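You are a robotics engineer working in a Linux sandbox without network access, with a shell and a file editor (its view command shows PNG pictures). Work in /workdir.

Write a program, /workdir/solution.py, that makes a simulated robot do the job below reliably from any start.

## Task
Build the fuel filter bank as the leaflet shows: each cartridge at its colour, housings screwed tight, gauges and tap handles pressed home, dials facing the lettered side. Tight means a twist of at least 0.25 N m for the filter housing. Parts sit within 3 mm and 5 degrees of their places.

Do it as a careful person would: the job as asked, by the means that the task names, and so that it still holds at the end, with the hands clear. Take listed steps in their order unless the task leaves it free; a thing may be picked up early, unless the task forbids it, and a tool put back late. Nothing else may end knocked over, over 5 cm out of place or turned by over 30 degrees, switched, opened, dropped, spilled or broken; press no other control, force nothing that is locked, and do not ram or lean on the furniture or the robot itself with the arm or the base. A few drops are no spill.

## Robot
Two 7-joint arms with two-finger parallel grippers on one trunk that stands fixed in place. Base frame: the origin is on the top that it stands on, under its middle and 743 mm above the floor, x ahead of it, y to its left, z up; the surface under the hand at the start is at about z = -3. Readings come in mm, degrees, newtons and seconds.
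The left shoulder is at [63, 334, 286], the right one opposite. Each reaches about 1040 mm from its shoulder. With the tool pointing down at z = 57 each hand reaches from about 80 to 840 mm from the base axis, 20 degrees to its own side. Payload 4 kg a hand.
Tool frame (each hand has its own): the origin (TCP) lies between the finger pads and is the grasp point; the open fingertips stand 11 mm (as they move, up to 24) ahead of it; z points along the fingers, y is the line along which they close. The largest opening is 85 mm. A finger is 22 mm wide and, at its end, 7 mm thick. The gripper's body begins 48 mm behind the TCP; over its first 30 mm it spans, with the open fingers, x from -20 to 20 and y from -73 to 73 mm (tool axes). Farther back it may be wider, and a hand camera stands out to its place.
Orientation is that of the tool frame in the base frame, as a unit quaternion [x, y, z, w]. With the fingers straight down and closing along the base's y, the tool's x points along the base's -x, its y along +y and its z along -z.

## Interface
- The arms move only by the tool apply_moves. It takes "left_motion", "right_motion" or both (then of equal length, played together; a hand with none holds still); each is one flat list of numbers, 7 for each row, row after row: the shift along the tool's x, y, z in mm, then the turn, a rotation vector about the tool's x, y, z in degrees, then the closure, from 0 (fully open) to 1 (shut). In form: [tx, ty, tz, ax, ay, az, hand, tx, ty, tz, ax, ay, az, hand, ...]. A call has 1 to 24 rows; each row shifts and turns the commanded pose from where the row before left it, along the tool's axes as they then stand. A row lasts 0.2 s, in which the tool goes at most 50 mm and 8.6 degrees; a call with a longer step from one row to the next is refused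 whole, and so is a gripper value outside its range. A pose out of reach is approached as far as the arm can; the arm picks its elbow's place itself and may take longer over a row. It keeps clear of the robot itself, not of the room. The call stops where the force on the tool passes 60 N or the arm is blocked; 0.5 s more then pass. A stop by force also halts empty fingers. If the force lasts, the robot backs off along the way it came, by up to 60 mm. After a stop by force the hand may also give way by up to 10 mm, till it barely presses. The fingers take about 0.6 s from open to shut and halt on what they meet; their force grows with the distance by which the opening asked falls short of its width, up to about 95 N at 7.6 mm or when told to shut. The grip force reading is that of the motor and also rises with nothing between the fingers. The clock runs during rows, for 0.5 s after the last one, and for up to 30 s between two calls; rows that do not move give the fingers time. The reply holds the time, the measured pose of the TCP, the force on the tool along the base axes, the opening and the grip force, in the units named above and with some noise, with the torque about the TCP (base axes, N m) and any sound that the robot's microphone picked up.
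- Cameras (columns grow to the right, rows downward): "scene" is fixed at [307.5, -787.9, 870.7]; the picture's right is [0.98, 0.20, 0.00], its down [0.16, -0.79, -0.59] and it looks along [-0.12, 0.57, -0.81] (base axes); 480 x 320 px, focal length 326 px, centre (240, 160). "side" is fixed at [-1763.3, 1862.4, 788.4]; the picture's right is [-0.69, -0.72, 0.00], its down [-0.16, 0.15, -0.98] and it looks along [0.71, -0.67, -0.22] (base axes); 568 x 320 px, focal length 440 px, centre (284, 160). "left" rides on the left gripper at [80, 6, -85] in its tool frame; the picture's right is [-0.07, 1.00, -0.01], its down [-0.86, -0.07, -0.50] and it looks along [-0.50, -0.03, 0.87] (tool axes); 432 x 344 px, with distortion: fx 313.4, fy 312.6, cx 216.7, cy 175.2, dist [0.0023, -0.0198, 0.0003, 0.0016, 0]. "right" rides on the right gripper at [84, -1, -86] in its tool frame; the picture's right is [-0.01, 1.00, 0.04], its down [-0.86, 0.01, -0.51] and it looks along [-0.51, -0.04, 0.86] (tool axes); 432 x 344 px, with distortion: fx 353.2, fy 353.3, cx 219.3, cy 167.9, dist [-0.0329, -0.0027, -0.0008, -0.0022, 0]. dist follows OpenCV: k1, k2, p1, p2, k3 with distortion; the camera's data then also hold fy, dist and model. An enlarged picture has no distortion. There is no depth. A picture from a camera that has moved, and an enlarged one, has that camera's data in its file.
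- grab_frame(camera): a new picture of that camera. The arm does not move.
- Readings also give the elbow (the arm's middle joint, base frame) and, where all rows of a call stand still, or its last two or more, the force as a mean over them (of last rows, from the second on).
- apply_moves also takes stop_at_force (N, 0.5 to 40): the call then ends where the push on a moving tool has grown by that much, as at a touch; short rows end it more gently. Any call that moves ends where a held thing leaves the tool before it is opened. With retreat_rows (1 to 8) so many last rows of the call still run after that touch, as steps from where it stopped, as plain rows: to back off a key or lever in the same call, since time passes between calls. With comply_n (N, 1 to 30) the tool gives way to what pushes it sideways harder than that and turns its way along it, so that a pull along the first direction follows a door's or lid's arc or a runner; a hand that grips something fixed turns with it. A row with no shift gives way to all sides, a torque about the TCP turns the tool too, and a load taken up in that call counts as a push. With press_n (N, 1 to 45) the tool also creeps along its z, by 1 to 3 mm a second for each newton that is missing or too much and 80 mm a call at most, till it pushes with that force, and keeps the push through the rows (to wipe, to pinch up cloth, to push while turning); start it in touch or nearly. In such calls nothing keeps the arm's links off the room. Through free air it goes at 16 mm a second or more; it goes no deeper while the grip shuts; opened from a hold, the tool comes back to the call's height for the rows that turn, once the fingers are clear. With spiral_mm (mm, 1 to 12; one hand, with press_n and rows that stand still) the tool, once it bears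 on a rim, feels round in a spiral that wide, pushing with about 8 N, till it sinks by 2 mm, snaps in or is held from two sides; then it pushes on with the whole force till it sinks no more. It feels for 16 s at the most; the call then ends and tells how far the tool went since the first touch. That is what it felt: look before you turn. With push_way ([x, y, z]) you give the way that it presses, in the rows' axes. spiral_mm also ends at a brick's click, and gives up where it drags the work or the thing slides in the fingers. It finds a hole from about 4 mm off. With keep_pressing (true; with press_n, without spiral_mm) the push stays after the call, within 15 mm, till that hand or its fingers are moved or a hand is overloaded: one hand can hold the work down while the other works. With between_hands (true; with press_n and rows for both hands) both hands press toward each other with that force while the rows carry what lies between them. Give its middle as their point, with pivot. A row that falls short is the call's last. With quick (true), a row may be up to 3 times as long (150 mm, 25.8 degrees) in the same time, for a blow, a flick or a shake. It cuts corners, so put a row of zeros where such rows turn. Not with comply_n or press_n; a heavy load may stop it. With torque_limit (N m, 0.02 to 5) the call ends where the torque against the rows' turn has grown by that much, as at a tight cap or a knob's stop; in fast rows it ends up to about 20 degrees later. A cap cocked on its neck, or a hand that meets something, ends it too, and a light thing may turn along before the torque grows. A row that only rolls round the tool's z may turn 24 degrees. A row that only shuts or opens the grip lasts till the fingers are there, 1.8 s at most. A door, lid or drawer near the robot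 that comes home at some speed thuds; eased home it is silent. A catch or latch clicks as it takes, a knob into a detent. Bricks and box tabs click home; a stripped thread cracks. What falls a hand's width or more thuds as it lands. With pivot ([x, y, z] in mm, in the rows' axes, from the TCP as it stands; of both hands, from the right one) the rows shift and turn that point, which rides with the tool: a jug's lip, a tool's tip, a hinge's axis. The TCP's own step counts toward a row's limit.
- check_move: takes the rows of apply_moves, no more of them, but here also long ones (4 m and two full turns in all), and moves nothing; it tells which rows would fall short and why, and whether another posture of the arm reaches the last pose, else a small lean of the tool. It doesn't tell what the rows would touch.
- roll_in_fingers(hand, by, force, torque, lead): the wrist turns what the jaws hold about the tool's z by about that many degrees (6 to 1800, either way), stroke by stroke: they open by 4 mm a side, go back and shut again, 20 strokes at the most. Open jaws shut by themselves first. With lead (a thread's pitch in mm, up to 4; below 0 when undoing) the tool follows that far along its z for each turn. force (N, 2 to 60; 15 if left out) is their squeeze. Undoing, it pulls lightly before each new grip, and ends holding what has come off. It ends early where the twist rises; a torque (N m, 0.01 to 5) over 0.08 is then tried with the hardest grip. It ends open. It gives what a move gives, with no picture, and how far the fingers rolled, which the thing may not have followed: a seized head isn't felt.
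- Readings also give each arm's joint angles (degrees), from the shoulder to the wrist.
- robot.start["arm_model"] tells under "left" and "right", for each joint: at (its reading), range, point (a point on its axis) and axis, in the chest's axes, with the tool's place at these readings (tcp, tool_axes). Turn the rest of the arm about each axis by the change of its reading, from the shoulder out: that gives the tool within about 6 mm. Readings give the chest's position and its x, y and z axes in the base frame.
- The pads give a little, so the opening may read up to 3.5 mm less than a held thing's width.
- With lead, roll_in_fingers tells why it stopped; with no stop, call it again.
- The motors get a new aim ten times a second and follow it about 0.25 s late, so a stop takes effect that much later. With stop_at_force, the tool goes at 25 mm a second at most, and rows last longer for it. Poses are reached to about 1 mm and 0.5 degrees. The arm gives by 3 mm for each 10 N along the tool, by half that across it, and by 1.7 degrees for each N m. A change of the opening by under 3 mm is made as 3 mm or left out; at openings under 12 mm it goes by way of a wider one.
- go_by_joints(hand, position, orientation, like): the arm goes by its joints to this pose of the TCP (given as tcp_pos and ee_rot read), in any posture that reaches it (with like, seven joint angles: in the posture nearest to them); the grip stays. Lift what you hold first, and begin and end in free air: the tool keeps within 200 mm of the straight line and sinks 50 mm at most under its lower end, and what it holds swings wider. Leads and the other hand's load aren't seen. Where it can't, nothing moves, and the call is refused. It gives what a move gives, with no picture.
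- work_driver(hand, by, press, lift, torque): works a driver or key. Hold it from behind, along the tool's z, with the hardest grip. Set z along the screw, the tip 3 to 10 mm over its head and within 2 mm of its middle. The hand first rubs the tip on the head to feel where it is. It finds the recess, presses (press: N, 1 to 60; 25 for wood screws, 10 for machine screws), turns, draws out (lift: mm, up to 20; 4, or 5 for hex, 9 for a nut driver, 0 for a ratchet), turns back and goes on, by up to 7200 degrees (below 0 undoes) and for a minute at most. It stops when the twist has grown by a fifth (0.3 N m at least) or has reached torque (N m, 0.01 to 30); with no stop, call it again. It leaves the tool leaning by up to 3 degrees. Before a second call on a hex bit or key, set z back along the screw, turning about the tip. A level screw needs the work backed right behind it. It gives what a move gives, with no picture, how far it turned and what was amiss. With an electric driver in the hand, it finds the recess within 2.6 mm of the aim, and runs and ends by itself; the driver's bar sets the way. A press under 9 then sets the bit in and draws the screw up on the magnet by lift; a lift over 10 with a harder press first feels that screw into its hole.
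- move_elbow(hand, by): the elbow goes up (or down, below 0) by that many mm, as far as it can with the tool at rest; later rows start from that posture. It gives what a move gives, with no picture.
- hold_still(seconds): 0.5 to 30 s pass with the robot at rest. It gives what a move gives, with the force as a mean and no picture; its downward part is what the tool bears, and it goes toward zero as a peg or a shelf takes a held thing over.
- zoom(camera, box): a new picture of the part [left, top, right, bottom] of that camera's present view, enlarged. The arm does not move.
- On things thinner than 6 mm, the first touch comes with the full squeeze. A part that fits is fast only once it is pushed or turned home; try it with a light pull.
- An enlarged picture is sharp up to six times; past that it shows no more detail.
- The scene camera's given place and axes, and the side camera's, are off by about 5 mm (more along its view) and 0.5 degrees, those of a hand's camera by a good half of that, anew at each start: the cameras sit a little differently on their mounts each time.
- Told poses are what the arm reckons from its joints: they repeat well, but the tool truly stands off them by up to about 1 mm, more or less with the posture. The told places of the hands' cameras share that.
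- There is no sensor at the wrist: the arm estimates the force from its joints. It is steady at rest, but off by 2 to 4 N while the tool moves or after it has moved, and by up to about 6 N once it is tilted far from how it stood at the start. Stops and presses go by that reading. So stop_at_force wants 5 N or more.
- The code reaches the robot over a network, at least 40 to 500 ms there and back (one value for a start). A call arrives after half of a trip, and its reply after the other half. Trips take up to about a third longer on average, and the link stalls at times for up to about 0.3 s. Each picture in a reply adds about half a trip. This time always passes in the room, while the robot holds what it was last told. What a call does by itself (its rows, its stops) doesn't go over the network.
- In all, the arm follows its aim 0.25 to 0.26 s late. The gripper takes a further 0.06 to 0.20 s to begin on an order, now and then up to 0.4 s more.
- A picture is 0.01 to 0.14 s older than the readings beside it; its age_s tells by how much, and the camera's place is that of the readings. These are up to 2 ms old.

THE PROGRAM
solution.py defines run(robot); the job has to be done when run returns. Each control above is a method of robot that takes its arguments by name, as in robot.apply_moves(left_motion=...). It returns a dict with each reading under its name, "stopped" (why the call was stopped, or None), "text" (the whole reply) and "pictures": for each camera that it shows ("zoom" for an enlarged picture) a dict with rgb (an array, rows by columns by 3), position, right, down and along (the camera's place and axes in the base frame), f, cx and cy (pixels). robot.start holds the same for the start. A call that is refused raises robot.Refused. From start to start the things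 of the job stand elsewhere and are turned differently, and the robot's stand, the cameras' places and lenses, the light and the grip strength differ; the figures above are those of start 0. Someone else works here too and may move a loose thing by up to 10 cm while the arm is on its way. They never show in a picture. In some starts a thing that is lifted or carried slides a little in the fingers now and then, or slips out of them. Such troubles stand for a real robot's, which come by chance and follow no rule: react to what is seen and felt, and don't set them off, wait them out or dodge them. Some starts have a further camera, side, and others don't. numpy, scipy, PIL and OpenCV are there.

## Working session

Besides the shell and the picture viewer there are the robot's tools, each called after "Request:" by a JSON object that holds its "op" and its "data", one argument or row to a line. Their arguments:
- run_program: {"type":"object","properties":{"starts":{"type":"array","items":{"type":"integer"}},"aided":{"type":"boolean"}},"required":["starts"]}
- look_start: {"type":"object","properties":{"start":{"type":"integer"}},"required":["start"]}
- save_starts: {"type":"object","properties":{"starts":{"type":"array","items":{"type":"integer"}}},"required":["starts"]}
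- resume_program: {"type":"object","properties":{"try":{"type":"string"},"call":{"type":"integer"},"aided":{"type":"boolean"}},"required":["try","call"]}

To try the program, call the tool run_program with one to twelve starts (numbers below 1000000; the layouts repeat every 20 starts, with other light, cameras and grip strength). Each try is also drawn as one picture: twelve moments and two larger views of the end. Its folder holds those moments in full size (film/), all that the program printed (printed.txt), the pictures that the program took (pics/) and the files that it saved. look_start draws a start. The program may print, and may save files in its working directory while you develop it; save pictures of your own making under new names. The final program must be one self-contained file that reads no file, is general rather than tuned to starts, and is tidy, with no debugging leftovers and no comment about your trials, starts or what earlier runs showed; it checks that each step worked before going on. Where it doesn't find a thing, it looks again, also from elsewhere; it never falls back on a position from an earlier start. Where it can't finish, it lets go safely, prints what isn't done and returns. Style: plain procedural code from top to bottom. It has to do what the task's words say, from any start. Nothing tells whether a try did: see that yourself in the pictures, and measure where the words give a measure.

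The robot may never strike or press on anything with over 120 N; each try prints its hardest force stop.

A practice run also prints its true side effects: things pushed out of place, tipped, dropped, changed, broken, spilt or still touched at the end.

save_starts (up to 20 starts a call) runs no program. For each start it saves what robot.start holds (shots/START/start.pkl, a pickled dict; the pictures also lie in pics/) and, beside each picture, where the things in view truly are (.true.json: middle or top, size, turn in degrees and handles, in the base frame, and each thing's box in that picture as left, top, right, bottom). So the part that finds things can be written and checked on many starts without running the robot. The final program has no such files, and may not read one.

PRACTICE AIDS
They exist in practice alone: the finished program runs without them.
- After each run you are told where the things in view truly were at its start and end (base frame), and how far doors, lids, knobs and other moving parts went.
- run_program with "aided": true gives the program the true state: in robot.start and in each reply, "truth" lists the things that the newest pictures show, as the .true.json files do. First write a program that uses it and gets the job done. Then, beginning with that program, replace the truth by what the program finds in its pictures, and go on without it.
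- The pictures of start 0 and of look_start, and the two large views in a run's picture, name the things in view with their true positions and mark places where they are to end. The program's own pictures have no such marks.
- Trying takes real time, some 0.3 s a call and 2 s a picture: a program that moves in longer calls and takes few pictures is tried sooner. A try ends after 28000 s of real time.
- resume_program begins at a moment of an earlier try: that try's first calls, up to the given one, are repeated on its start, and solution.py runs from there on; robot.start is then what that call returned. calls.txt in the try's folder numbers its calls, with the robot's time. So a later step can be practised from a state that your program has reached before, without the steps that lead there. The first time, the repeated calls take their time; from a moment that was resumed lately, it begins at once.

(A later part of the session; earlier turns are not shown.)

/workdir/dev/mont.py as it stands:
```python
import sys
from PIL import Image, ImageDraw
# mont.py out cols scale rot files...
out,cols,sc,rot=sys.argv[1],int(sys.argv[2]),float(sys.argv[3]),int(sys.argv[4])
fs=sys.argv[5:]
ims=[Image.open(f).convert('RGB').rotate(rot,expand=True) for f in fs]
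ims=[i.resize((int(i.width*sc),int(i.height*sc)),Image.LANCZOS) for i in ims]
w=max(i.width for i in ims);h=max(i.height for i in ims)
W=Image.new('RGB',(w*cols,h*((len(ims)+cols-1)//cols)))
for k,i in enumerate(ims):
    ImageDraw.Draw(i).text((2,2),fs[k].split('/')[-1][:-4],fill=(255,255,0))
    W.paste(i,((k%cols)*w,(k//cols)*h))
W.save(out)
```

Request:
{"op": "run_program", "data": {
  "starts": [109,116,117,118,119,111,106,103]
}}

```text
start 109: the program ran to its end; ended at 2063 s after 997 calls; force stops 0; side effects: none; picture: runs/040_start109/film.png
truly, at the start (base frame, mm): seal ring middle [251.0, -248.0, 11.0], turned 82.0 degrees; core tube middle [407.0, -296.0, 34.0], turned 134.0 degrees; coarse cartridge middle [238.0, 532.0, 25.0], turned 3.0 degrees; end plug middle [124.0, -139.0, 5.0], turned 158.0 degrees; seal ring middle [234.0, -314.0, 11.0], turned -96.0 degrees; core tube middle [405.0, -371.0, 34.0], turned 21.0 degrees; medium cartridge middle [315.0, 244.0, 25.0], turned -162.0 degrees; end plug middle [185.0, -129.0, 5.0], turned 148.0 degrees; seal ring middle [213.0, -381.0, 11.0], turned -95.0 degrees; core tube middle [360.0, -411.0, 34.0], turned -137.0 degrees; fine cartridge middle [178.0, 242.0, 25.0], turned -11.0 degrees; end plug middle [327.0, -185.0, 5.0], turned -61.0 degrees; filter housing middle [361.0, 402.0, 16.0], turned 88.0 degrees; filter housing middle [467.0, 301.0, 16.0], turned 9.0 degrees; filter housing middle [416.0, 233.0, 42.0], turned -98.0 degrees; pressure gauge middle [408.0, -210.0, 2.0], turned -128.0 degrees
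truly, at the end (base frame, mm): seal ring middle [264.0, 91.0, 28.0], turned 168.0 degrees; core tube middle [265.0, 91.0, 73.0], turned -148.0 degrees; coarse cartridge middle [265.0, 91.0, 73.0], turned -111.0 degrees; end plug middle [265.0, 91.0, 107.0], turned -119.0 degrees; seal ring middle [259.0, 15.0, 28.0], turned 0.0 degrees; core tube middle [259.0, 15.0, 73.0], turned 115.0 degrees; medium cartridge middle [260.0, 15.0, 73.0], turned 166.0 degrees; end plug middle [260.0, 15.0, 107.0], turned 153.0 degrees; seal ring middle [254.0, -60.0, 28.0], turned 16.0 degrees; core tube middle [254.0, -60.0, 73.0], turned -32.0 degrees; fine cartridge middle [254.0, -60.0, 73.0], turned 2.0 degrees; end plug middle [255.0, -59.0, 107.0], turned 8.0 degrees; filter housing middle [259.0, 16.0, 78.0], turned -169.0 degrees; filter housing middle [254.0, -60.0, 78.0], turned -169.0 degrees; filter housing middle [265.0, 91.0, 78.0], turned 98.0 degrees; pressure gauge middle [293.0, 146.0, 59.0], turned -94.0 degrees
The filter bank is built.
 wall 2869 MB 339

start 116: the program ran to its end; ended at 2518 s after 1136 calls; force stops 0; side effects: none; picture: runs/040_start116/film.png
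truly, at the start (base frame, mm): seal ring middle [196.0, -299.0, 11.0], turned 82.0 degrees; core tube middle [372.0, -313.0, 35.0], turned -30.0 degrees; coarse cartridge middle [250.0, 362.0, 25.0], turned -51.0 degrees; end plug middle [180.0, -65.0, 5.0], turned 49.0 degrees; seal ring middle [197.0, -368.0, 11.0], turned 84.0 degrees; core tube middle [384.0, -369.0, 35.0], turned 106.0 degrees; medium cartridge middle [384.0, 303.0, 25.0], turned -89.0 degrees; end plug middle [221.0, -157.0, 5.0], turned -110.0 degrees; seal ring middle [197.0, -446.0, 11.0], turned 102.0 degrees; core tube middle [379.0, -421.0, 35.0], turned 18.0 degrees; fine cartridge middle [210.0, 141.0, 25.0], turned 48.0 degrees; end plug middle [428.0, -172.0, 5.0], turned -89.0 degrees; filter housing middle [459.0, 464.0, 16.0], turned -34.0 degrees; filter housing middle [500.0, 238.0, 16.0], turned 70.0 degrees; filter housing middle [376.0, 241.0, 16.0], turned 157.0 degrees; pressure gauge middle [345.0, -384.0, 11.0], turned -171.0 degrees
truly, at the end (base frame, mm): seal ring middle [289.0, 64.0, 28.0], turned 178.0 degrees; core tube middle [288.0, 63.0, 75.0], turned 67.0 degrees; coarse cartridge middle [288.0, 64.0, 75.0], turned 21.0 degrees; end plug middle [287.0, -15.0, 111.0], turned -14.0 degrees; seal ring middle [286.0, -15.0, 28.0], turned -159.0 degrees; core tube middle [287.0, -15.0, 75.0], turned -173.0 degrees; medium cartridge middle [287.0, -16.0, 75.0], turned -136.0 degrees; end plug middle [285.0, -95.0, 111.0], turned -106.0 degrees; seal ring middle [285.0, -95.0, 28.0], turned -129.0 degrees; core tube middle [285.0, -95.0, 75.0], turned 142.0 degrees; fine cartridge middle [285.0, -95.0, 75.0], turned 82.0 degrees; end plug middle [288.0, 63.0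, 111.0], turned 16.0 degrees; filter housing middle [288.0, 63.0, 81.0], turned 159.0 degrees; filter housing middle [287.0, -16.0, 81.0], turned 171.0 degrees; filter housing middle [285.0, -95.0, 81.0], turned 173.0 degrees; pressure gauge middle [309.0, -154.0, 61.0], turned -91.0 degrees
Setback with a tube: a part is no longer where it was.
Setback with a tube: a part is no longer where it was.
Setback with a tube: a part is no longer where it was.
Setback with a tube: a part is no longer where it was.
Setback with a gauge: a part is no longer where it was.
The filter bank is built.
 wall 3344 MB 335

start 117: the program ran to its end; ended at 1513 s after 876 calls; force stops 0; side effects: none; picture: runs/040_start117/film.png
truly, at the start (base frame, mm): seal ring middle [240.0, -340.0, 12.0], turned 79.0 degrees; core tube middle [395.0, -351.0, 36.0], turned -138.0 degrees; coarse cartridge middle [352.0, 367.0, 26.0], turned -146.0 degrees; end plug middle [205.0, -577.0, 6.0], turned 125.0 degrees; seal ring middle [233.0, -413.0, 12.0], turned -102.0 degrees; core tube middle [418.0, -389.0, 36.0], turned -70.0 degrees; medium cartridge middle [441.0, 222.0, 26.0], turned 124.0 degrees; end plug middle [321.0, -396.0, 16.0], turned 11.0 degrees; seal ring middle [232.0, -486.0, 12.0], turned 90.0 degrees; core tube middle [434.0, -476.0, 36.0], turned -173.0 degrees; fine cartridge middle [301.0, 111.0, 26.0], turned -135.0 degrees; end plug middle [142.0, -431.0, 6.0], turned 76.0 degrees; filter housing middle [469.0, 347.0, 17.0], turned 6.0 degrees; filter housing middle [573.0, 229.0, 17.0], turned -173.0 degrees; filter housing middle [443.0, 57.0, 17.0], turned 10.0 degrees; pressure gauge middle [459.0, -420.0, 8.0], turned 101.0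 degrees
truly, at the end (base frame, mm): seal ring middle [287.0, -14.0, 29.0], turned 123.0 degrees; core tube middle [286.0, -14.0, 77.0], turned -123.0 degrees; coarse cartridge middle [287.0, -14.0, 77.0], turned 93.0 degrees; end plug middle [205.0, -577.0, 6.0], turned 125.0 degrees; seal ring middle [277.0, -102.0, 45.0], turned -111.0 degrees; core tube middle [282.0, -94.0, 77.0], turned 35.0 degrees; medium cartridge middle [282.0, -95.0, 81.0], turned 35.0 degrees; end plug middle [321.0, -396.0, 16.0], turned 11.0 degrees; seal ring middle [278.0, -173.0, 29.0], turned 175.0 degrees; core tube middle [278.0, -173.0, 77.0], turned -51.0 degrees; fine cartridge middle [301.0, 111.0, 26.0], turned -135.0 degrees; end plug middle [142.0, -431.0, 6.0], turned 76.0 degrees; filter housing middle [469.0, 347.0, 17.0], turned 6.0 degrees; filter housing middle [573.0, 229.0, 17.0], turned -173.0 degrees; filter housing middle [443.0, 57.0, 17.0], turned 10.0 degrees; pressure gauge middle [459.0, -420.0, 8.0], turned 101.0 degrees
Setback with a cartridge: the cartridge is not home.
Setback with a cartridge: the cartridge is not home.
Setback with a cartridge: the cartridge is not home.
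Setback with a cartridge: the cartridge is not home.
Setback with a cartridge: the cartridge is not home.
Setback with a cartridge: the cartridge is not home.
Setback with a cartridge: the cartridge is not home.
Setback with a cartridge: the cartridge is not home.
Setback with a cartridge: the cartridge is not home.
Setback with a cartridge: the cartridge is not home.
Not done: red cartridge, blue cartridge, plug, plug, plug, housing, housing, housing, red handle, green handle, gauge, gauge.
 wall 2191 MB 365

start 118: the program ran to its end; ended at 2612 s after 1285 calls; force stops 0; side effects: none; picture: runs/040_start118/film.png
truly, at the start (base frame, mm): seal ring middle [179.0, -500.0, 10.0], turned -47.0 degrees; core tube middle [329.0, -401.0, 34.0], turned -153.0 degrees; coarse cartridge middle [144.0, 34.0, 25.0], turned 70.0 degrees; end plug middle [168.0, -306.0, 4.0], turned -126.0 degrees; seal ring middle [226.0, -552.0, 10.0], turned -46.0 degrees; core tube middle [342.0, -435.0, 34.0], turned -33.0 degrees; medium cartridge middle [351.0, 156.0, 25.0], turned -163.0 degrees; end plug middle [362.0, -186.0, 4.0], turned -38.0 degrees; seal ring middle [268.0, -608.0, 10.0], turned -52.0 degrees; core tube middle [383.0, -496.0, 34.0], turned -63.0 degrees; fine cartridge middle [323.0, 297.0, 25.0], turned 28.0 degrees; end plug middle [211.0, -216.0, 4.0], turned 115.0 degrees; filter housing middle [450.0, 212.0, 16.0], turned -63.0 degrees; filter housing middle [147.0, 140.0, 42.0], turned -99.0 degrees; filter housing middle [390.0, 37.0, 16.0], turned 32.0 degrees; pressure gauge middle [449.0, -434.0, 1.0], turned 173.0 degrees
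truly, at the end (base frame, mm): seal ring middle [280.0, -12.0, 27.0], turned 110.0 degrees; core tube middle [280.0, -11.0, 74.0], turned -103.0 degrees; coarse cartridge middle [280.0, -11.0, 74.0], turned 88.0 degrees; end plug middle [293.0, -166.0, 108.0], turned -90.0 degrees; seal ring middle [286.0, -89.0, 27.0], turned 81.0 degrees; core tube middle [286.0, -89.0, 74.0], turned 110.0 degrees; medium cartridge middle [286.0, -90.0, 74.0], turned -106.0 degrees; end plug middle [280.0, -11.0, 108.0], turned -40.0 degrees; seal ring middle [292.0, -166.0, 27.0], turned -46.0 degrees; core tube middle [293.0, -166.0, 74.0], turned 74.0 degrees; fine cartridge middle [293.0, -167.0, 74.0], turned 74.0 degrees; end plug middle [287.0, -90.0, 108.0], turned 135.0 degrees; filter housing middle [293.0, -166.0, 79.0], turned -120.0 degrees; filter housing middle [280.0, -12.0, 79.0], turned -93.0 degrees; filter housing middle [286.0, -89.0, 79.0], turned -106.0 degrees; pressure gauge middle [299.0, 48.0, 60.0], turned -85.0 degrees
Setback with a ring: there is no way to the seat.
Setback with a tube: a part is no longer where it was.
Setback with a tube: the right arm was stopped (stopped in row 4 (right hand): the held thing left the tool; the commanded pose is now the measured one).
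Setback with a plug: a part is no longer where it was.
Setback with a gauge: there is no way to the seat.
Setback with a gauge: a part is no longer where it was.
The filter bank is built.
 wall 3454 MB 576

start 119: the program ran to its end; ended at 2645 s after 1240 calls; force stops 0; side effects: none; picture: runs/040_start119/film.png
truly, at the start (base frame, mm): seal ring middle [237.0, 116.0, 14.0], turned 84.0 degrees; core tube middle [399.0, 140.0, 38.0], turned 41.0 degrees; coarse cartridge middle [228.0, 649.0, 28.0], turned -93.0 degrees; end plug middle [340.0, 333.0, 7.0], turned 125.0 degrees; seal ring middle [238.0, 50.0, 14.0], turned -82.0 degrees; core tube middle [404.0, 47.0, 38.0], turned -143.0 degrees; medium cartridge middle [260.0, 792.0, 28.0], turned -146.0 degrees; end plug middle [144.0, 182.0, 7.0], turned -170.0 degrees; seal ring middle [247.0, -23.0, 14.0], turned 92.0 degrees; core tube middle [442.0, 4.0, 38.0], turned 3.0 degrees; fine cartridge middle [111.0, 575.0, 28.0], turned -73.0 degrees; end plug middle [162.0, -67.0, 7.0], turned -33.0 degrees; filter housing middle [457.0, 769.0, 19.0], turned 23.0 degrees; filter housing middle [339.0, 666.0, 19.0], turned -12.0 degrees; filter housing middle [376.0, 523.0, 19.0], turned -114.0 degrees; pressure gauge middle [323.0, 17.0, 14.0], turned -16.0 degrees
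truly, at the end (base frame, mm): seal ring middle [247.0, 357.0, 31.0], turned 160.0 degrees; core tube middle [243.0, 437.0, 79.0], turned -118.0 degrees; coarse cartridge middle [243.0, 436.0, 79.0], turned -74.0 degrees; end plug middle [243.0, 437.0, 114.0], turned 130.0 degrees; seal ring middle [243.0, 436.0, 31.0], turned -10.0 degrees; core tube middle [248.0, 357.0, 79.0], turned -144.0 degrees; medium cartridge middle [247.0, 356.0, 79.0], turned -143.0 degrees; seal ring middle [253.0, 276.0, 31.0], turned 50.0 degrees; core tube middle [253.0, 277.0, 79.0], turned 70.0 degrees; fine cartridge middle [253.0, 276.0, 79.0], turned -73.0 degrees; filter housing middle [243.0, 436.0, 85.0], turned 120.0 degrees; filter housing middle [248.0, 357.0, 85.0], turned -121.0 degrees; filter housing middle [253.0, 277.0, 85.0], turned 114.0 degrees; pressure gauge middle [265.0, 497.0, 64.0], turned -86.0 degrees; red tap handle middle [214.0, 494.0, 54.0], turned 93.0 degrees; pressure gauge middle [282.0, 219.0, 64.0], turned -86.0 degrees
Setback with a housing: a part lies otherwise than it seemed.
The filter bank is built.
 wall 3709 MB 358

start 111: the program ran to its end; ended at 2353 s after 1111 calls; force stops 0; side effects: none; picture: runs/040_start111/film.png
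truly, at the start (base frame, mm): seal ring middle [109.0, -652.0, 13.0], turned -56.0 degrees; core tube middle [253.0, -553.0, 38.0], turned -125.0 degrees; coarse cartridge middle [398.0, -213.0, 28.0], turned -132.0 degrees; end plug middle [327.0, -302.0, 7.0], turned 66.0 degrees; seal ring middle [137.0, -724.0, 13.0], turned -76.0 degrees; core tube middle [319.0, -645.0, 38.0], turned 137.0 degrees; medium cartridge middle [271.0, 130.0, 28.0], turned 37.0 degrees; end plug middle [223.0, -538.0, 7.0], turned 33.0 degrees; seal ring middle [171.0, -787.0, 13.0], turned 94.0 degrees; core tube middle [329.0, -726.0, 38.0], turned 177.0 degrees; fine cartridge middle [236.0, 1.0, 28.0], turned -34.0 degrees; end plug middle [429.0, -832.0, 7.0], turned -97.0 degrees; filter housing middle [435.0, 118.0, 19.0], turned 21.0 degrees; filter housing middle [386.0, 17.0, 19.0], turned 178.0 degrees; filter housing middle [439.0, -92.0, 19.0], turned 17.0 degrees; pressure gauge middle [490.0, -654.0, 3.0], turned 157.0 degrees
truly, at the end (base frame, mm): seal ring middle [265.0, -422.0, 31.0], turned -88.0 degrees; core tube middle [263.0, -341.0, 79.0], turned -103.0 degrees; coarse cartridge middle [262.0, -261.0, 79.0], turned -120.0 degrees; end plug middle [265.0, -422.0, 115.0], turned 74.0 degrees; core tube middle [262.0, -260.0, 79.0], turned -166.0 degrees; medium cartridge middle [264.0, -341.0, 79.0], turned 36.0 degrees; end plug middle [263.0, -260.0, 115.0], turned 109.0 degrees; core tube middle [265.0, -422.0, 79.0], turned -178.0 degrees; fine cartridge middle [265.0, -422.0, 79.0], turned 157.0 degrees; end plug middle [263.0, -341.0, 115.0], turned -98.0 degrees; filter housing middle [263.0, -341.0, 85.0], turned 28.0 degrees; filter housing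 middle [262.0, -260.0, 85.0], turned 34.0 degrees; filter housing middle [265.0, -422.0, 85.0], turned 2.0 degrees; pressure gauge middle [292.0, -481.0, 65.0], turned -88.0 degrees; red tap handle middle [235.0, -201.0, 54.0], turned 92.0 degrees; pressure gauge middle [286.0, -200.0, 65.0], turned -89.0 degrees
The filter bank is built.
 wall 3179 MB 364

start 106: the program ran to its end; ended at 2230 s after 1094 calls; force stops 0; side effects: none; picture: runs/040_start106/film.png
truly, at the start (base frame, mm): seal ring middle [108.0, -58.0, 15.0], turned -49.0 degrees; core tube middle [273.0, 59.0, 39.0], turned -115.0 degrees; coarse cartridge middle [288.0, 812.0, 29.0], turned -143.0 degrees; end plug middle [521.0, 21.0, 8.0], turned -64.0 degrees; seal ring middle [145.0, -114.0, 15.0], turned -73.0 degrees; core tube middle [283.0, -18.0, 39.0], turned -109.0 degrees; medium cartridge middle [360.0, 671.0, 29.0], turned -12.0 degrees; end plug middle [471.0, 146.0, 8.0], turned 103.0 degrees; seal ring middle [185.0, -182.0, 15.0], turned -68.0 degrees; core tube middle [330.0, -75.0, 39.0], turned -146.0 degrees; fine cartridge middle [405.0, 575.0, 29.0], turned 65.0 degrees; end plug middle [439.0, -191.0, 8.0], turned -123.0 degrees; filter housing middle [525.0, 752.0, 20.0], turned -136.0 degrees; filter housing middle [504.0, 623.0, 20.0], turned -164.0 degrees; filter housing middle [494.0, 521.0, 20.0], turned -7.0 degrees; pressure gauge middle [207.0, -3.0, 15.0], turned -55.0 degrees
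truly, at the end (base frame, mm): seal ring middle [284.0, 226.0, 32.0], turned -74.0 degrees; core tube middle [294.0, 386.0, 80.0], turned -9.0 degrees; coarse cartridge middle [294.0, 386.0, 80.0], turned 128.0 degrees; end plug middle [295.0, 386.0, 116.0], turned 62.0 degrees; core tube middle [289.0, 306.0, 80.0], turned -9.0 degrees; medium cartridge middle [288.0, 306.0, 80.0], turned -116.0 degrees; end plug middle [289.0, 306.0, 116.0], turned -168.0 degrees; seal ring middle [293.0, 385.0, 32.0], turned 99.0 degrees; core tube middle [284.0, 225.0, 80.0], turned -62.0 degrees; fine cartridge middle [284.0, 226.0, 80.0], turned -56.0 degrees; end plug middle [285.0, 225.0, 116.0], turned -2.0 degrees; filter housing middle [284.0, 225.0, 86.0], turned 16.0 degrees; filter housing middle [289.0, 306.0, 86.0], turned -71.0 degrees; filter housing middle [294.0, 386.0, 86.0], turned -155.0 degrees; pressure gauge middle [306.0, 164.0, 66.0], turned -93.0 degrees; red tap handle middle [272.0, 447.0, 56.0], turned 86.0 degrees
Setback with a gauge: there is no way to the seat.
Setback with a gauge: a part is no longer where it was.
The filter bank is built.
 wall 3190 MB 358

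start 103: the program ran to its end; ended at 2304 s after 1129 calls; force stops 2, the hardest at 60 N; side effects: none; picture: runs/040_start103/film.png
truly, at the start (base frame, mm): seal ring middle [236.0, -324.0, 11.0], turned -81.0 degrees; core tube middle [399.0, -303.0, 34.0], turned 139.0 degrees; coarse cartridge middle [390.0, 392.0, 25.0], turned 29.0 degrees; end plug middle [132.0, -145.0, 5.0], turned 83.0 degrees; seal ring middle [252.0, -391.0, 11.0], turned -57.0 degrees; core tube middle [407.0, -348.0, 34.0], turned -94.0 degrees; medium cartridge middle [173.0, 311.0, 25.0], turned -95.0 degrees; end plug middle [398.0, -76.0, 5.0], turned 147.0 degrees; seal ring middle [256.0, -458.0, 11.0], turned 115.0 degrees; core tube middle [428.0, -450.0, 34.0], turned -172.0 degrees; fine cartridge middle [208.0, 201.0, 25.0], turned -21.0 degrees; end plug middle [225.0, -241.0, 5.0], turned -130.0 degrees; filter housing middle [276.0, 453.0, 16.0], turned -6.0 degrees; filter housing middle [406.0, 310.0, 16.0], turned -25.0 degrees; filter housing middle [474.0, 167.0, 16.0], turned 101.0 degrees; pressure gauge middle [337.0, -394.0, 11.0], turned 176.0 degrees
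truly, at the end (base frame, mm): seal ring middle [285.0, 27.0, 28.0], turned 13.0 degrees; core tube middle [286.0, 26.0, 73.0], turned -176.0 degrees; coarse cartridge middle [286.0, 26.0, 73.0], turned 20.0 degrees; end plug middle [287.0, 25.0, 107.0], turned 145.0 degrees; seal ring middle [281.0, -50.0, 28.0], turned 42.0 degrees; core tube middle [280.0, -50.0, 73.0], turned 16.0 degrees; medium cartridge middle [281.0, -50.0, 73.0], turned -87.0 degrees; end plug middle [280.0, -50.0, 107.0], turned 97.0 degrees; seal ring middle [275.0, -126.0, 28.0], turned -171.0 degrees; core tube middle [275.0, -126.0, 73.0], turned -44.0 degrees; fine cartridge middle [275.0, -126.0, 73.0], turned 4.0 degrees; end plug middle [276.0, -126.0, 107.0], turned -81.0 degrees; filter housing middle [275.0, -126.0, 79.0], turned -159.0 degrees; filter housing middle [280.0, -50.0, 79.0], turned -6.0 degrees; filter housing middle [286.0, 26.0, 79.0], turned 13.0 degrees; pressure gauge middle [295.0, -184.0, 60.0], turned -95.0 degrees
Setback with a tube: the right arm was stopped (stopped in row 5 (right hand): the held thing left the tool; the commanded pose is now the measured one).
Setback with a gauge: there is no way to the seat.
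Setback with a gauge: a part is no longer where it was.
The filter bank is built.
 wall 3125 MB 361
```

```bash
cd /workdir; awk '/SEAT 1 /,/SEAT 3 /' runs/040_start117/log.txt | grep -v "hold_" | cut -c1-170; ls runs/040_start117/fits | head -70 | tr '\n' ' '
```

```text
SEAT 1 ('ring', None) wall 903
CHECKPOINT 1 call 157
   #158 t311.3 apply l  p[249.5, 6.8, 135.3] F[-0.1, 0.5, 0.7] M[0.15, 0.03, -0.25] w5.9 g0.0  
   #159 t313.9 go_by r  p[187.2, -479.0, 400.0] F[-1.1, 1.1, 1.5] M[-0.06, -0.09, -0.05] w85.3 g0.1  
   #160 t319.8 go_by l  p[221.6, -326.1, 163.1] F[1.9, 0.4, -0.1] M[-0.06, 0.51, -0.17] w5.9 g0.1  
   #161 t321.1 go_by l  p[240.7, -370.5, 86.6] F[0.0, 0.4, 1.1] M[0.12, 0.22, 0.15] w5.9 g0.0  
   #162 t322.1 apply l  p[240.8, -370.3, 87.2] F[1.1, 1.3, 0.7] M[-0.13, 0.36, -0.12] w12.7 g0.0  
  LOG confirm ring [ 235. -413.   11.] [0.94] [-1.   0.7  0.2] [-0.  0. -0.]
  LOG still ring [ 233. -487.   11.] [0.92]
  LOG still plug [ 322. -396.   15.] [0.81]
   #166 t325.4 apply l {'stop_at_force': 8} p[246.2, -384.2, 61.3] F[-0.3, 1.6, -1.1] M[-0.32, 0.06, -0.08] w12.7 g0.0  
   #167 t327.3 apply l {'stop_at_force': 8} p[252.7, -398.5, 36.1] F[0.8, 0.8, -1.0] M[0.03, 0.2, -0.07] w12.7 g0.1  
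   #168 t328.1 apply l  p[252.6, -398.4, 36.3] F[0.8, 0.8, -0.8] M[0.05, 0.21, -0.07] w12.7 g0.0  
   #170 t330.4 apply l {'stop_at_force': 8} p[252.5, -398.7, 35.9] F[0.3, 1.9, 2.1] M[0.08, 0.18, -0.09] w12.7 g0.4  
   #171 t331.1 apply l  p[252.5, -398.7, 35.9] F[0.5, 1.3, 1.6] M[0.04, 0.18, -0.11] w12.7 g0.2  
  LOG ring depth [ 0.  -0.3 -0.4]
   #172 t332.1 apply l  p[253.8, -398.2, 35.7] F[2.6, 1.0, 2.1] M[-0.07, 0.25, -0.12] w4.3 g26.9  
   #173 t334.1 apply l  p[252.6, -399.1, 135.6] F[0.4, -0.1, -1.5] M[-0.01, 0.11, -0.2] w4.3 g27.5  
  FIT in hand [-2.24  0.    0.15 -0.54 -1.    0.05  0.    0.    0.  ] [0.91]
   #176 t340.8 go_by l  p[280.9, -70.5, 153.4] F[-0.3, -0.6, 0.0] M[0.2, 0.07, 0.02] w4.3 g28.0  
  FIT in hand [-0.47  0.01  0.13  0.03 -0.1   0.01  0.    0.    0.  ] [0.88]
  FIT seat [-0.56 -0.49  0.04] [0.81]
   #179 t345.4 apply l {'stop_at_force': 8} p[280.1, -71.0, 92.4] F[-0.7, 1.2, 1.4] M[-0.08, 0.02, -0.17] w4.1 g27.0  
   #180 t346.1 apply l  p[280.3, -71.1, 92.8] F[-0.7, 1.0, 1.4] M[-0.06, 0.01, -0.17] w4.1 g27.5  
   #182 t349.2 apply l {'stop_at_force': 8} p[280.4, -71.5, 84.2] F[-0.3, 0.4, 1.4] M[0.0, 0.26, 0.04] w4.1 g27.3  
  LOG lowered ring [-0.1 -0.4 29.1]
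   #184 t351.2 apply l  p[280.4, -71.6, 84.4] F[-0.2, 0.4, 1.4] M[0.02, 0.29, 0.02] w12.7 g0.0  
   #185 t352.7 apply l  p[247.8, -70.8, 135.1] F[1.4, 1.2, 1.1] M[0.11, 0.33, -0.51] w12.7 g0.0  
  LOG clings 0.09 [-0.3 -0.5  0.3]
  LOG on seat ring [-0.6  0.3 -2.6] [-6.6  5.9 -0.1] 0.47
   #190 t359.3 go_by l  p[404.1, 340.8, 289.4] F[0.1, -2.7, -0.6] M[0.6, -0.18, 0.07] w12.7 g0.1  
   #191 t363.1 go_by l  p[187.6, 479.2, 400.5] F[-0.1, -1.3, -1.2] M[0.29, -0.09, -0.11] w12.7 g0.0  
   #192 t366.3 go_by r  p[329.9, -316.8, 321.7] F[0.0, -0.8, 0.1] M[0.04, -0.04, -0.06] w85.3 g0.0  
   #193 t369.3 go_by r  p[240.3, -69.9, 237.1] F[0.2, 0.8, 0.7] M[-0.07, 0.12, -0.06] w85.3 g0.1  
  LOG on seat ring [-0.7 -0.1 -1. ] [-7.8 -0.5  0.1] 0.56
SEAT 2 ('ring', None) wall 989
CHECKPOINT 2 call 195
   #196 t372.2 apply l  p[187.6, 479.3, 400.3] F[-0.1, -1.2, -1.1] M[0.29, -0.08, -0.11] w5.9 g0.0  
   #197 t375.0 go_by r  p[329.8, -316.5, 321.8] F[-0.4, 1.1, 1.2] M[-0.04, 0.2, -0.13] w85.3 g0.0  
   #198 t377.9 go_by r  p[187.2, -479.5, 400.2] F[-0.5, 0.0, 0.7] M[0.09, -0.05, -0.1] w85.3 g0.0  
   #199 t382.2 go_by l  p[588.7, 190.2, 324.6] F[-0.4, -0.2, -0.3] M[0.09, 0.16, -0.09] w5.9 g0.1  
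   #200 t386.5 go_by l  p[252.0, -446.9, 86.8] F[1.5, 0.8, -1.1] M[-0.01, 0.24, -0.06] w5.9 g0.1  
   #201 t387.6 apply l  p[252.0, -446.8, 86.7] F[1.5, 0.8, -1.0] M[0.0, 0.24, -0.05] w12.7 g0.2  
  LOG confirm ring [ 233. -487.   11.] [0.95] [-1.1  0.5  0.1] [-0.  0. -0.]
  LOG still plug [ 206. -578.    5.] [0.85]
   #205 t390.9 apply l {'stop_at_force': 8} p[251.7, -462.2, 61.7] F[0.3, 0.7, 0.4] M[-0.01, 0.21, 0.16] w12.7 g0.2  
   #206 t392.9 apply l {'stop_at_force': 8} p[253.3, -478.0, 36.0] F[0.6, 1.4, -0.5] M[-0.01, 0.26, 0.12] w12.7 g0.0  
   #207 t393.6 apply l  p[254.2, -478.2, 36.1] F[0.9, 1.9, -0.9] M[-0.3, 0.25, 0.19] w12.7 g0.0  
   #209 t396.0 apply l {'stop_at_force': 8} p[254.1, -478.1, 33.9] F[1.1, 1.4, -0.9] M[-0.19, 0.2, 0.09] w12.7 g0.1  
   #210 t396.8 apply l  p[254.1, -478.1, 34.1] F[1.2, 1.3, -0.9] M[-0.18, 0.21, 0.09] w12.7 g0.0  
  LOG ring depth [ 0.   0.2 -2.2]
   #211 t398.5 apply l  p[254.2, -478.3, 34.2] F[1.3, 1.4, 1.3] M[-0.16, 0.26, 0.06] w4.9 g28.2  
   #212 t401.2 apply l  p[253.8, -478.5, 134.3] F[1.0, 1.7, -1.2] M[-0.22, 0.09, -0.22] w4.9 g28.6  
  FIT in hand [-0.97  0.02  0.31 -1.79 -0.87 -0.    0.    0.    0.  ] [0.9]
   #215 t409.6 go_by l  p[275.0, -151.1, 151.9] F[-0.1, 0.4, 0.3] M[0.13, -0.17, -0.21] w4.9 g28.3  
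  FIT in hand [-0.51 -0.04  0.39  0.58 -0.23  0.01  0.    0.    0.  ] [0.84]
  FIT seat [-0.33 -0.16 -0.05] [0.75]
   #218 t414.2 apply l {'stop_at_force': 8} p[274.2, -150.2, 91.3] F[0.8, -0.1, 0.7] M[0.01, 0.33, 0.0] w4.9 g28.2  
   #219 t415.0 apply l  p[274.2, -150.3, 91.6] F[0.8, -0.2, 0.7] M[0.02, 0.32, 0.01] w4.9 g28.3  
   #221 t416.9 apply l  p[275.2, -150.6, 90.3] F[0.3, -0.4, 1.0] M[0.11, 0.36, 0.08] w4.9 g27.5  
   #223 t419.9 apply l {'stop_at_force': 8} p[275.1, -151.0, 82.1] F[0.3, 1.2, 2.1] M[0.05, 0.03, -0.1] w4.9 g28.3  
  LOG lowered ring [ 0.3 -0.3 28.9]
   #225 t422.1 apply l  p[275.1, -151.0, 82.4] F[0.3, 1.1, 2.1] M[0.05, 0.01, -0.09] w12.7 g0.1  
   #226 t423.5 apply l  p[242.5, -150.7, 132.3] F[0.8, 1.9, 0.2] M[-0.01, 0.09, -0.34] w12.7 g0.0  
  LOG clings 0.12 [-0.7 -1.1  0.7]
  LOG on seat ring [-0.1  0.1  0.6] [-1.2  4.7  0. ] 0.92
SEAT 3 ('tube', None) wall 1105
0088_001_calibrate.png 0091_confirm.png 0095_confirm.png 0098_confirm.png 0101_confirm.png 0104_confirm.png 0107_confirm.png 0110_confirm.png 0113_confirm.png 0116_confirm.png 0119_confirm.png 0131_confirm.png 0141_002_inhand.png 0144_003_inhand.png 0144_004_seat.png 0155_clings.png 0157_onseat.png 0165_confirm.png 0175_005_inhand.png 0178_006_inhand.png 0178_007_seat.png 0187_clings.png 0189_onseat.png 0195_onseat.png 0204_confirm.png 0214_008_inhand.png 0217_009_inhand.png 0217_010_seat.png 0228_clings.png 0230_onseat.png 0238_confirm.png 0246_011_inhand.png 0249_012_inhand.png 0249_013_seat.png 0259_onseat.png 0265_confirm.png 0277_014_inhand.png 0280_015_inhand.png 0280_016_seat.png 0290_onseat.png 0296_confirm.png 0304_017_inhand.png 0307_018_inhand.png 0307_019_seat.png 0317_onseat.png 0322_confirm.png 0330_020_inhand.png 0334_021_inhand.png 0334_022_seat.png 0334_023_seat.png 0344_onseat.png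 0350_confirm.png 0358_024_inhand.png 0361_025_inhand.png 0361_026_seat.png 0361_027_seat.png 0371_onseat.png 0383_onseat.png 0396_onseat.png 0408_onseat.png 0420_onseat.png 0422_onseat.png 0434_onseat.png 0446_onseat.png 0458_onseat.png 0470_onseat.png 0472_onseat.png 0484_onseat.png 0496_onseat.png 0508_onseat.png 
```

```bash
cd /workdir && for r in runs/040_*; do echo "== $r"; awk '/SEAT 17 /,0' $r/log.txt | grep "CORRUPT\|FIT in hand.*\] \[.* .* .*\]$\|LOG lowered\|Setback\|LOG dial\|SEAT" | sed 's/FIT in hand//; s/  */ /g' | cut -c1-130; done
```

```text
== runs/040_start103
SEAT 17 ('gauge', None) wall 2667
 [ 0.02 -0.08 -0.12 0.33 -0.19 0.1 -0.21 -0.39 -0.26] [0.75 0.95 0.93 0.93]
 LOG lowered gauge [ 0.3 -0.4 2. ]
 LOG dial -1.0 [ 0.2 5.6 18.8 26.4]
SEAT 18 ('gauge', None) wall 2826
CORRUPT 20
Setback with a gauge: there is no way to the seat.
Setback with a gauge: a part is no longer where it was.
 LOG dial 1.0 [0.2 0.4 0.4 0.5]
 [ 0.48 -0.19 3.18 0.64 -0.61 -0.43 -0.01 0.04 -0.01] [0.73 0.96 0.88 0.88]
 [ 0.24 0.09 -0.53 0.08 0.2 -0.28 -0.01 0.13 -0.11] [0.71 0.96 0.94 0.94]
 LOG lowered gauge [-0.4 -0.4 2.6]
 LOG dial 1.0 [0.5 0.7 0.8 0.9]
== runs/040_start106
SEAT 17 ('gauge', None) wall 2822
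 [ 0.39 0.17 -0.44 0.46 0.09 -0.77 0.29 0.38 -0.13] [0.7 0.97 0.96 0.96]
 LOG lowered gauge [-0.3 -0.4 2.4]
 LOG dial -1.0 [ 0.6 9.4 24.1 31.7]
SEAT 18 ('gauge', None) wall 2981
CORRUPT 20
Setback with a gauge: there is no way to the seat.
Setback with a gauge: a part is no longer where it was.
 LOG dial 1.0 [ 0.6 5.4 15.4 20. ]
 LOG lowered gauge [ 0.1 -0.5 2.4]
 LOG dial 1.0 [0.6 1. 1.1 1.3]
== runs/040_start109
SEAT 17 ('gauge', None) wall 2576
 LOG lowered gauge [0.3 0.3 1.3]
 LOG dial 1.0 [0.4 0.6 0.7 0.9]
SEAT 18 ('gauge', None) wall 2716
 [-0.19 -0. 0.24 0.02 0.25 0.16 0.13 0.06 0.06] [0.9 0.91 0.9 0.9 ]
 LOG lowered gauge [ 0.2 -0.2 1.8]
 LOG dial 1.0 [0.7 1.1 1.3 1.5]
== runs/040_start111
SEAT 17 ('gauge', None) wall 2778
 [-0.22 -0.31 -0.03 -0.73 -1.34 -3.81 -0.01 0.04 0.28] [0.9 0.91]
 [ 0.34 0.05 -0.47 0.37 -0.46 0.11 0.02 0.17 -0.16] [0.73 0.96 0.93 0.93]
 LOG lowered gauge [ 0.6 -0.3 2. ]
 LOG dial 1.0 [0.5 0.7 0.9 1. ]
SEAT 18 ('gauge', None) wall 2962
 [-0.22 0.37 0.38 0.4 -0.52 0.42 -0.05 0.2 -0.09] [0.81 0.96 0.92 0.92]
 LOG lowered gauge [ 0.1 -0.1 5.5]
 LOG dial -1.0 [ 0.6 7.2 19.3 28.3]
== runs/040_start116
SEAT 17 ('gauge', None) wall 2935
Setback with a gauge: a part is no longer where it was.
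 LOG dial 1.0 [0.2 0.4 0.5 0.5]
 [-0.63 0.34 0.69 0.59 0.34 0.6 0.24 -0.18 0.31] [0.77 0.98 0.94 0.94]
 LOG lowered gauge [0. 0.2 5.4]
 LOG dial 1.0 [0.6 0.9 1.2 1.3]
SEAT 18 ('gauge', None) wall 3159
CORRUPT -20
 [ 0.34 0.24 -0.2 -0.77 20.14 -0.4 0.24 0.32 0.24] [0.81 0.94 0.88 0.88]
 [-0.12 -0.05 0.09 0.34 -0.29 -0.03 0.38 0.35 0.27] [0.82 0.93 0.95 0.95]
 LOG lowered gauge [ 0.5 0. 10.5]
 LOG dial 1.0 [0.4 0.6 0.7 0.8]
== runs/040_start117
== runs/040_start118
SEAT 17 ('gauge', None) wall 3001
 [-1.68 0.14 1.52 -0.79 -0.06 -0.25 -0.68 0.64 -0.29] [0.58 0.79 0.64 0.64]
 LOG lowered gauge [ 0.4 -1.7 -0.4]
 LOG dial 1.0 [1. 1.4 1.7 1.9]
SEAT 18 ('gauge', None) wall 3167
CORRUPT -20
Setback with a gauge: there is no way to the seat.
Setback with a gauge: a part is no longer where it was.
 LOG dial 1.0 [0.5 0.8 0.9 1.1]
 [-0.56 -0.21 4.28 0.71 -1.71 0.49 -0.58 -0.24 -0.26] [0.71 0.9 0.86 0.86]
 [ 0.04 -0.03 -0.04 0.04 0.14 0.11 -0.53 -0.05 -0.41] [0.7 0.96 0.97 0.97]
 LOG lowered gauge [1. 0.8 0.3]
 LOG dial 1.0 [0.7 1.1 1.3 1.4]
== runs/040_start119
SEAT 17 ('gauge', None) wall 3435
 LOG lowered gauge [-0.5 0.1 1.9]
 LOG dial -1.0 [ 0.5 9.8 25.1 34.7]
SEAT 18 ('gauge', None) wall 3548
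CORRUPT -20
 [ 0.13 -0.13 -0.28 0.14 -20.53 0.02 0.07 -0.01 -0.03] [0.71 0.96 0.95 0.95]
 [ 0.03 -0.01 0.24 -0.02 0.23 0.2 0.13 0.02 -0.08] [0.78 0.95 0.91 0.91]
 LOG lowered gauge [-0. 0.1 2.3]
 LOG dial 1.0 [0.5 0.8 1. 1.1]
```

```bash
cd /workdir && F=runs/040_start117/fits; python3 dev/mont.py v/m.png 3 1 0 $F/0178_006_inhand.png $F/0189_onseat.png $F/0195_onseat.png $F/0217_010_seat.png $F/0230_onseat.png $F/0280_016_seat.png; grep -h "LOG on seat ring" runs/03[1-9]*/log.txt runs/04*/log.txt | tr -d '[]' | awk '{printf "%s z%s t%s,%s; ", $NF, $7,$8,$9}' | tr ';' '\n' | sort -n | head -30 | tr '\n' ';'; grep -h "LOG on seat ring" runs/03[1-9]*/log.txt runs/04*/log.txt | wc -l; grep -c "LOG wipe" runs/03[1-9]*/log.txt runs/04*/log.txt | grep -v ":0"
```

```text
 ; 0.39 z9.1 t-1.9,-0.2; 0.47 z-2.6 t-6.6,5.9; 0.51 z11. t-5.9,-9.3; 0.56 z-1. t-7.8,-0.5; 0.6 z-3.6 t6.7,-8.1; 0.72 z6.6 t13.2,20.6; 0.81 z6.7 t-8.9,-14.6; 0.84 z-0.6 t-1.1,1.2; 0.84 z0.8 t1.8,4.5; 0.84 z2.9 t-7.7,6.8; 0.86 z-0.4 t1.1,-0.8; 0.86 z0.6 t-5.9,-4.8; 0.87 z-1. t0.3,0.; 0.87 z4.3 t2.,-10.6; 0.89 z-0. t6.1,-2.4; 0.89 z-0.4 t-0.1,-0.5; 0.89 z-0.7 t4.2,-3.3; 0.89 z0.1 t1.2,-0.2; 0.89 z0.4 t1.6,1.2; 0.9 z0.5 t0.3,1.3; 0.9 z6. t4.4,15.1; 0.91 z-0.2 t-0.9,-0.4; 0.91 z0.3 t0.7,0.3; 0.91 z1.6 t-5.7,5.1; 0.91 z6.4 t-5.9,-10.7; 0.92 z-0.3 t0.7,-1.; 0.92 z0.3 t1.6,-0.9; 0.92 z0.4 t8.2,-5.6; 0.92 z0.6 t-1.2,4.7;72
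runs/031_start45/log.txt:2
runs/033_start52/log.txt:1
runs/033_start53/log.txt:1
runs/033_start54/log.txt:3
runs/033_start56/log.txt:1
runs/033_start57/log.txt:1
runs/033_start58/log.txt:1
runs/033_start65/log.txt:1
runs/033_start71/log.txt:1
runs/040_start116/log.txt:1
runs/040_start119/log.txt:2
```

View /workdir/v/m.png

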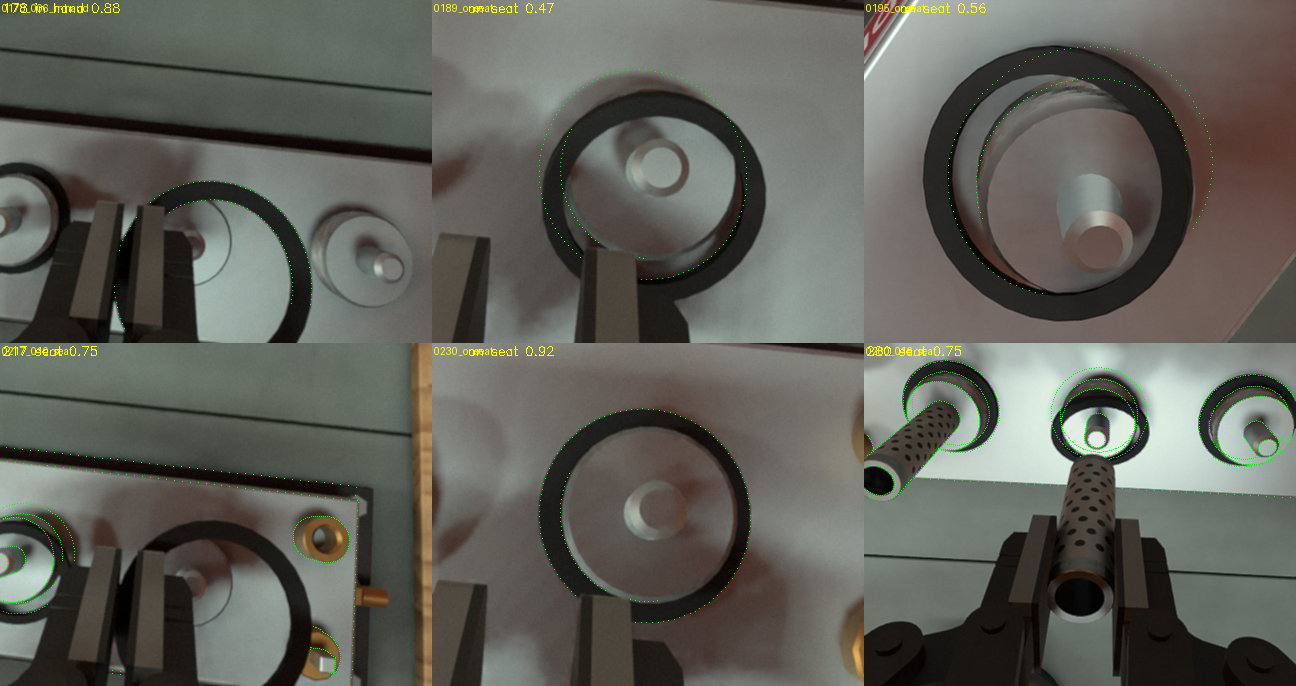

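```bash
cd /workdir && ls && ls src dev && wc -l src/*.py
```

```text
__pycache__
dev
pics
runs
shots
solution.py
src
start0
v
dev:
banks.pkl
base0.py
dbg.py
e1.py
e2.py
e3.py
e4.py
e5.py
e6.py
e7.py
e8.py
e9.py
env.py
fake.py
final.py
full.sh
kin0.py
lens0.pkl
lg.sh
log.py
mk.sh
mont.py
rect.py
seed0.py
sub.py
t_bank.py
t_col.py
t_dialup.py
t_find.py
t_hand.py
t_man.py
t_mc.py
t_parts.py
t_ring.py
t_tray.py
t_tube.py
tf.sh

src:
p0_geom.py
p1_shapes.py
p2_fit.py
p3_move.py
p4a_scan.py
p4b_find.py
p4c_survey.py
p5_plan.py
p6_hand.py
p7_job.py
   151 src/p0_geom.py
   136 src/p1_shapes.py
   131 src/p2_fit.py
   395 src/p3_move.py
   133 src/p4a_scan.py
   253 src/p4b_find.py
   221 src/p4c_survey.py
   218 src/p5_plan.py
   470 src/p6_hand.py
   124 src/p7_job.py
  2232 total
```

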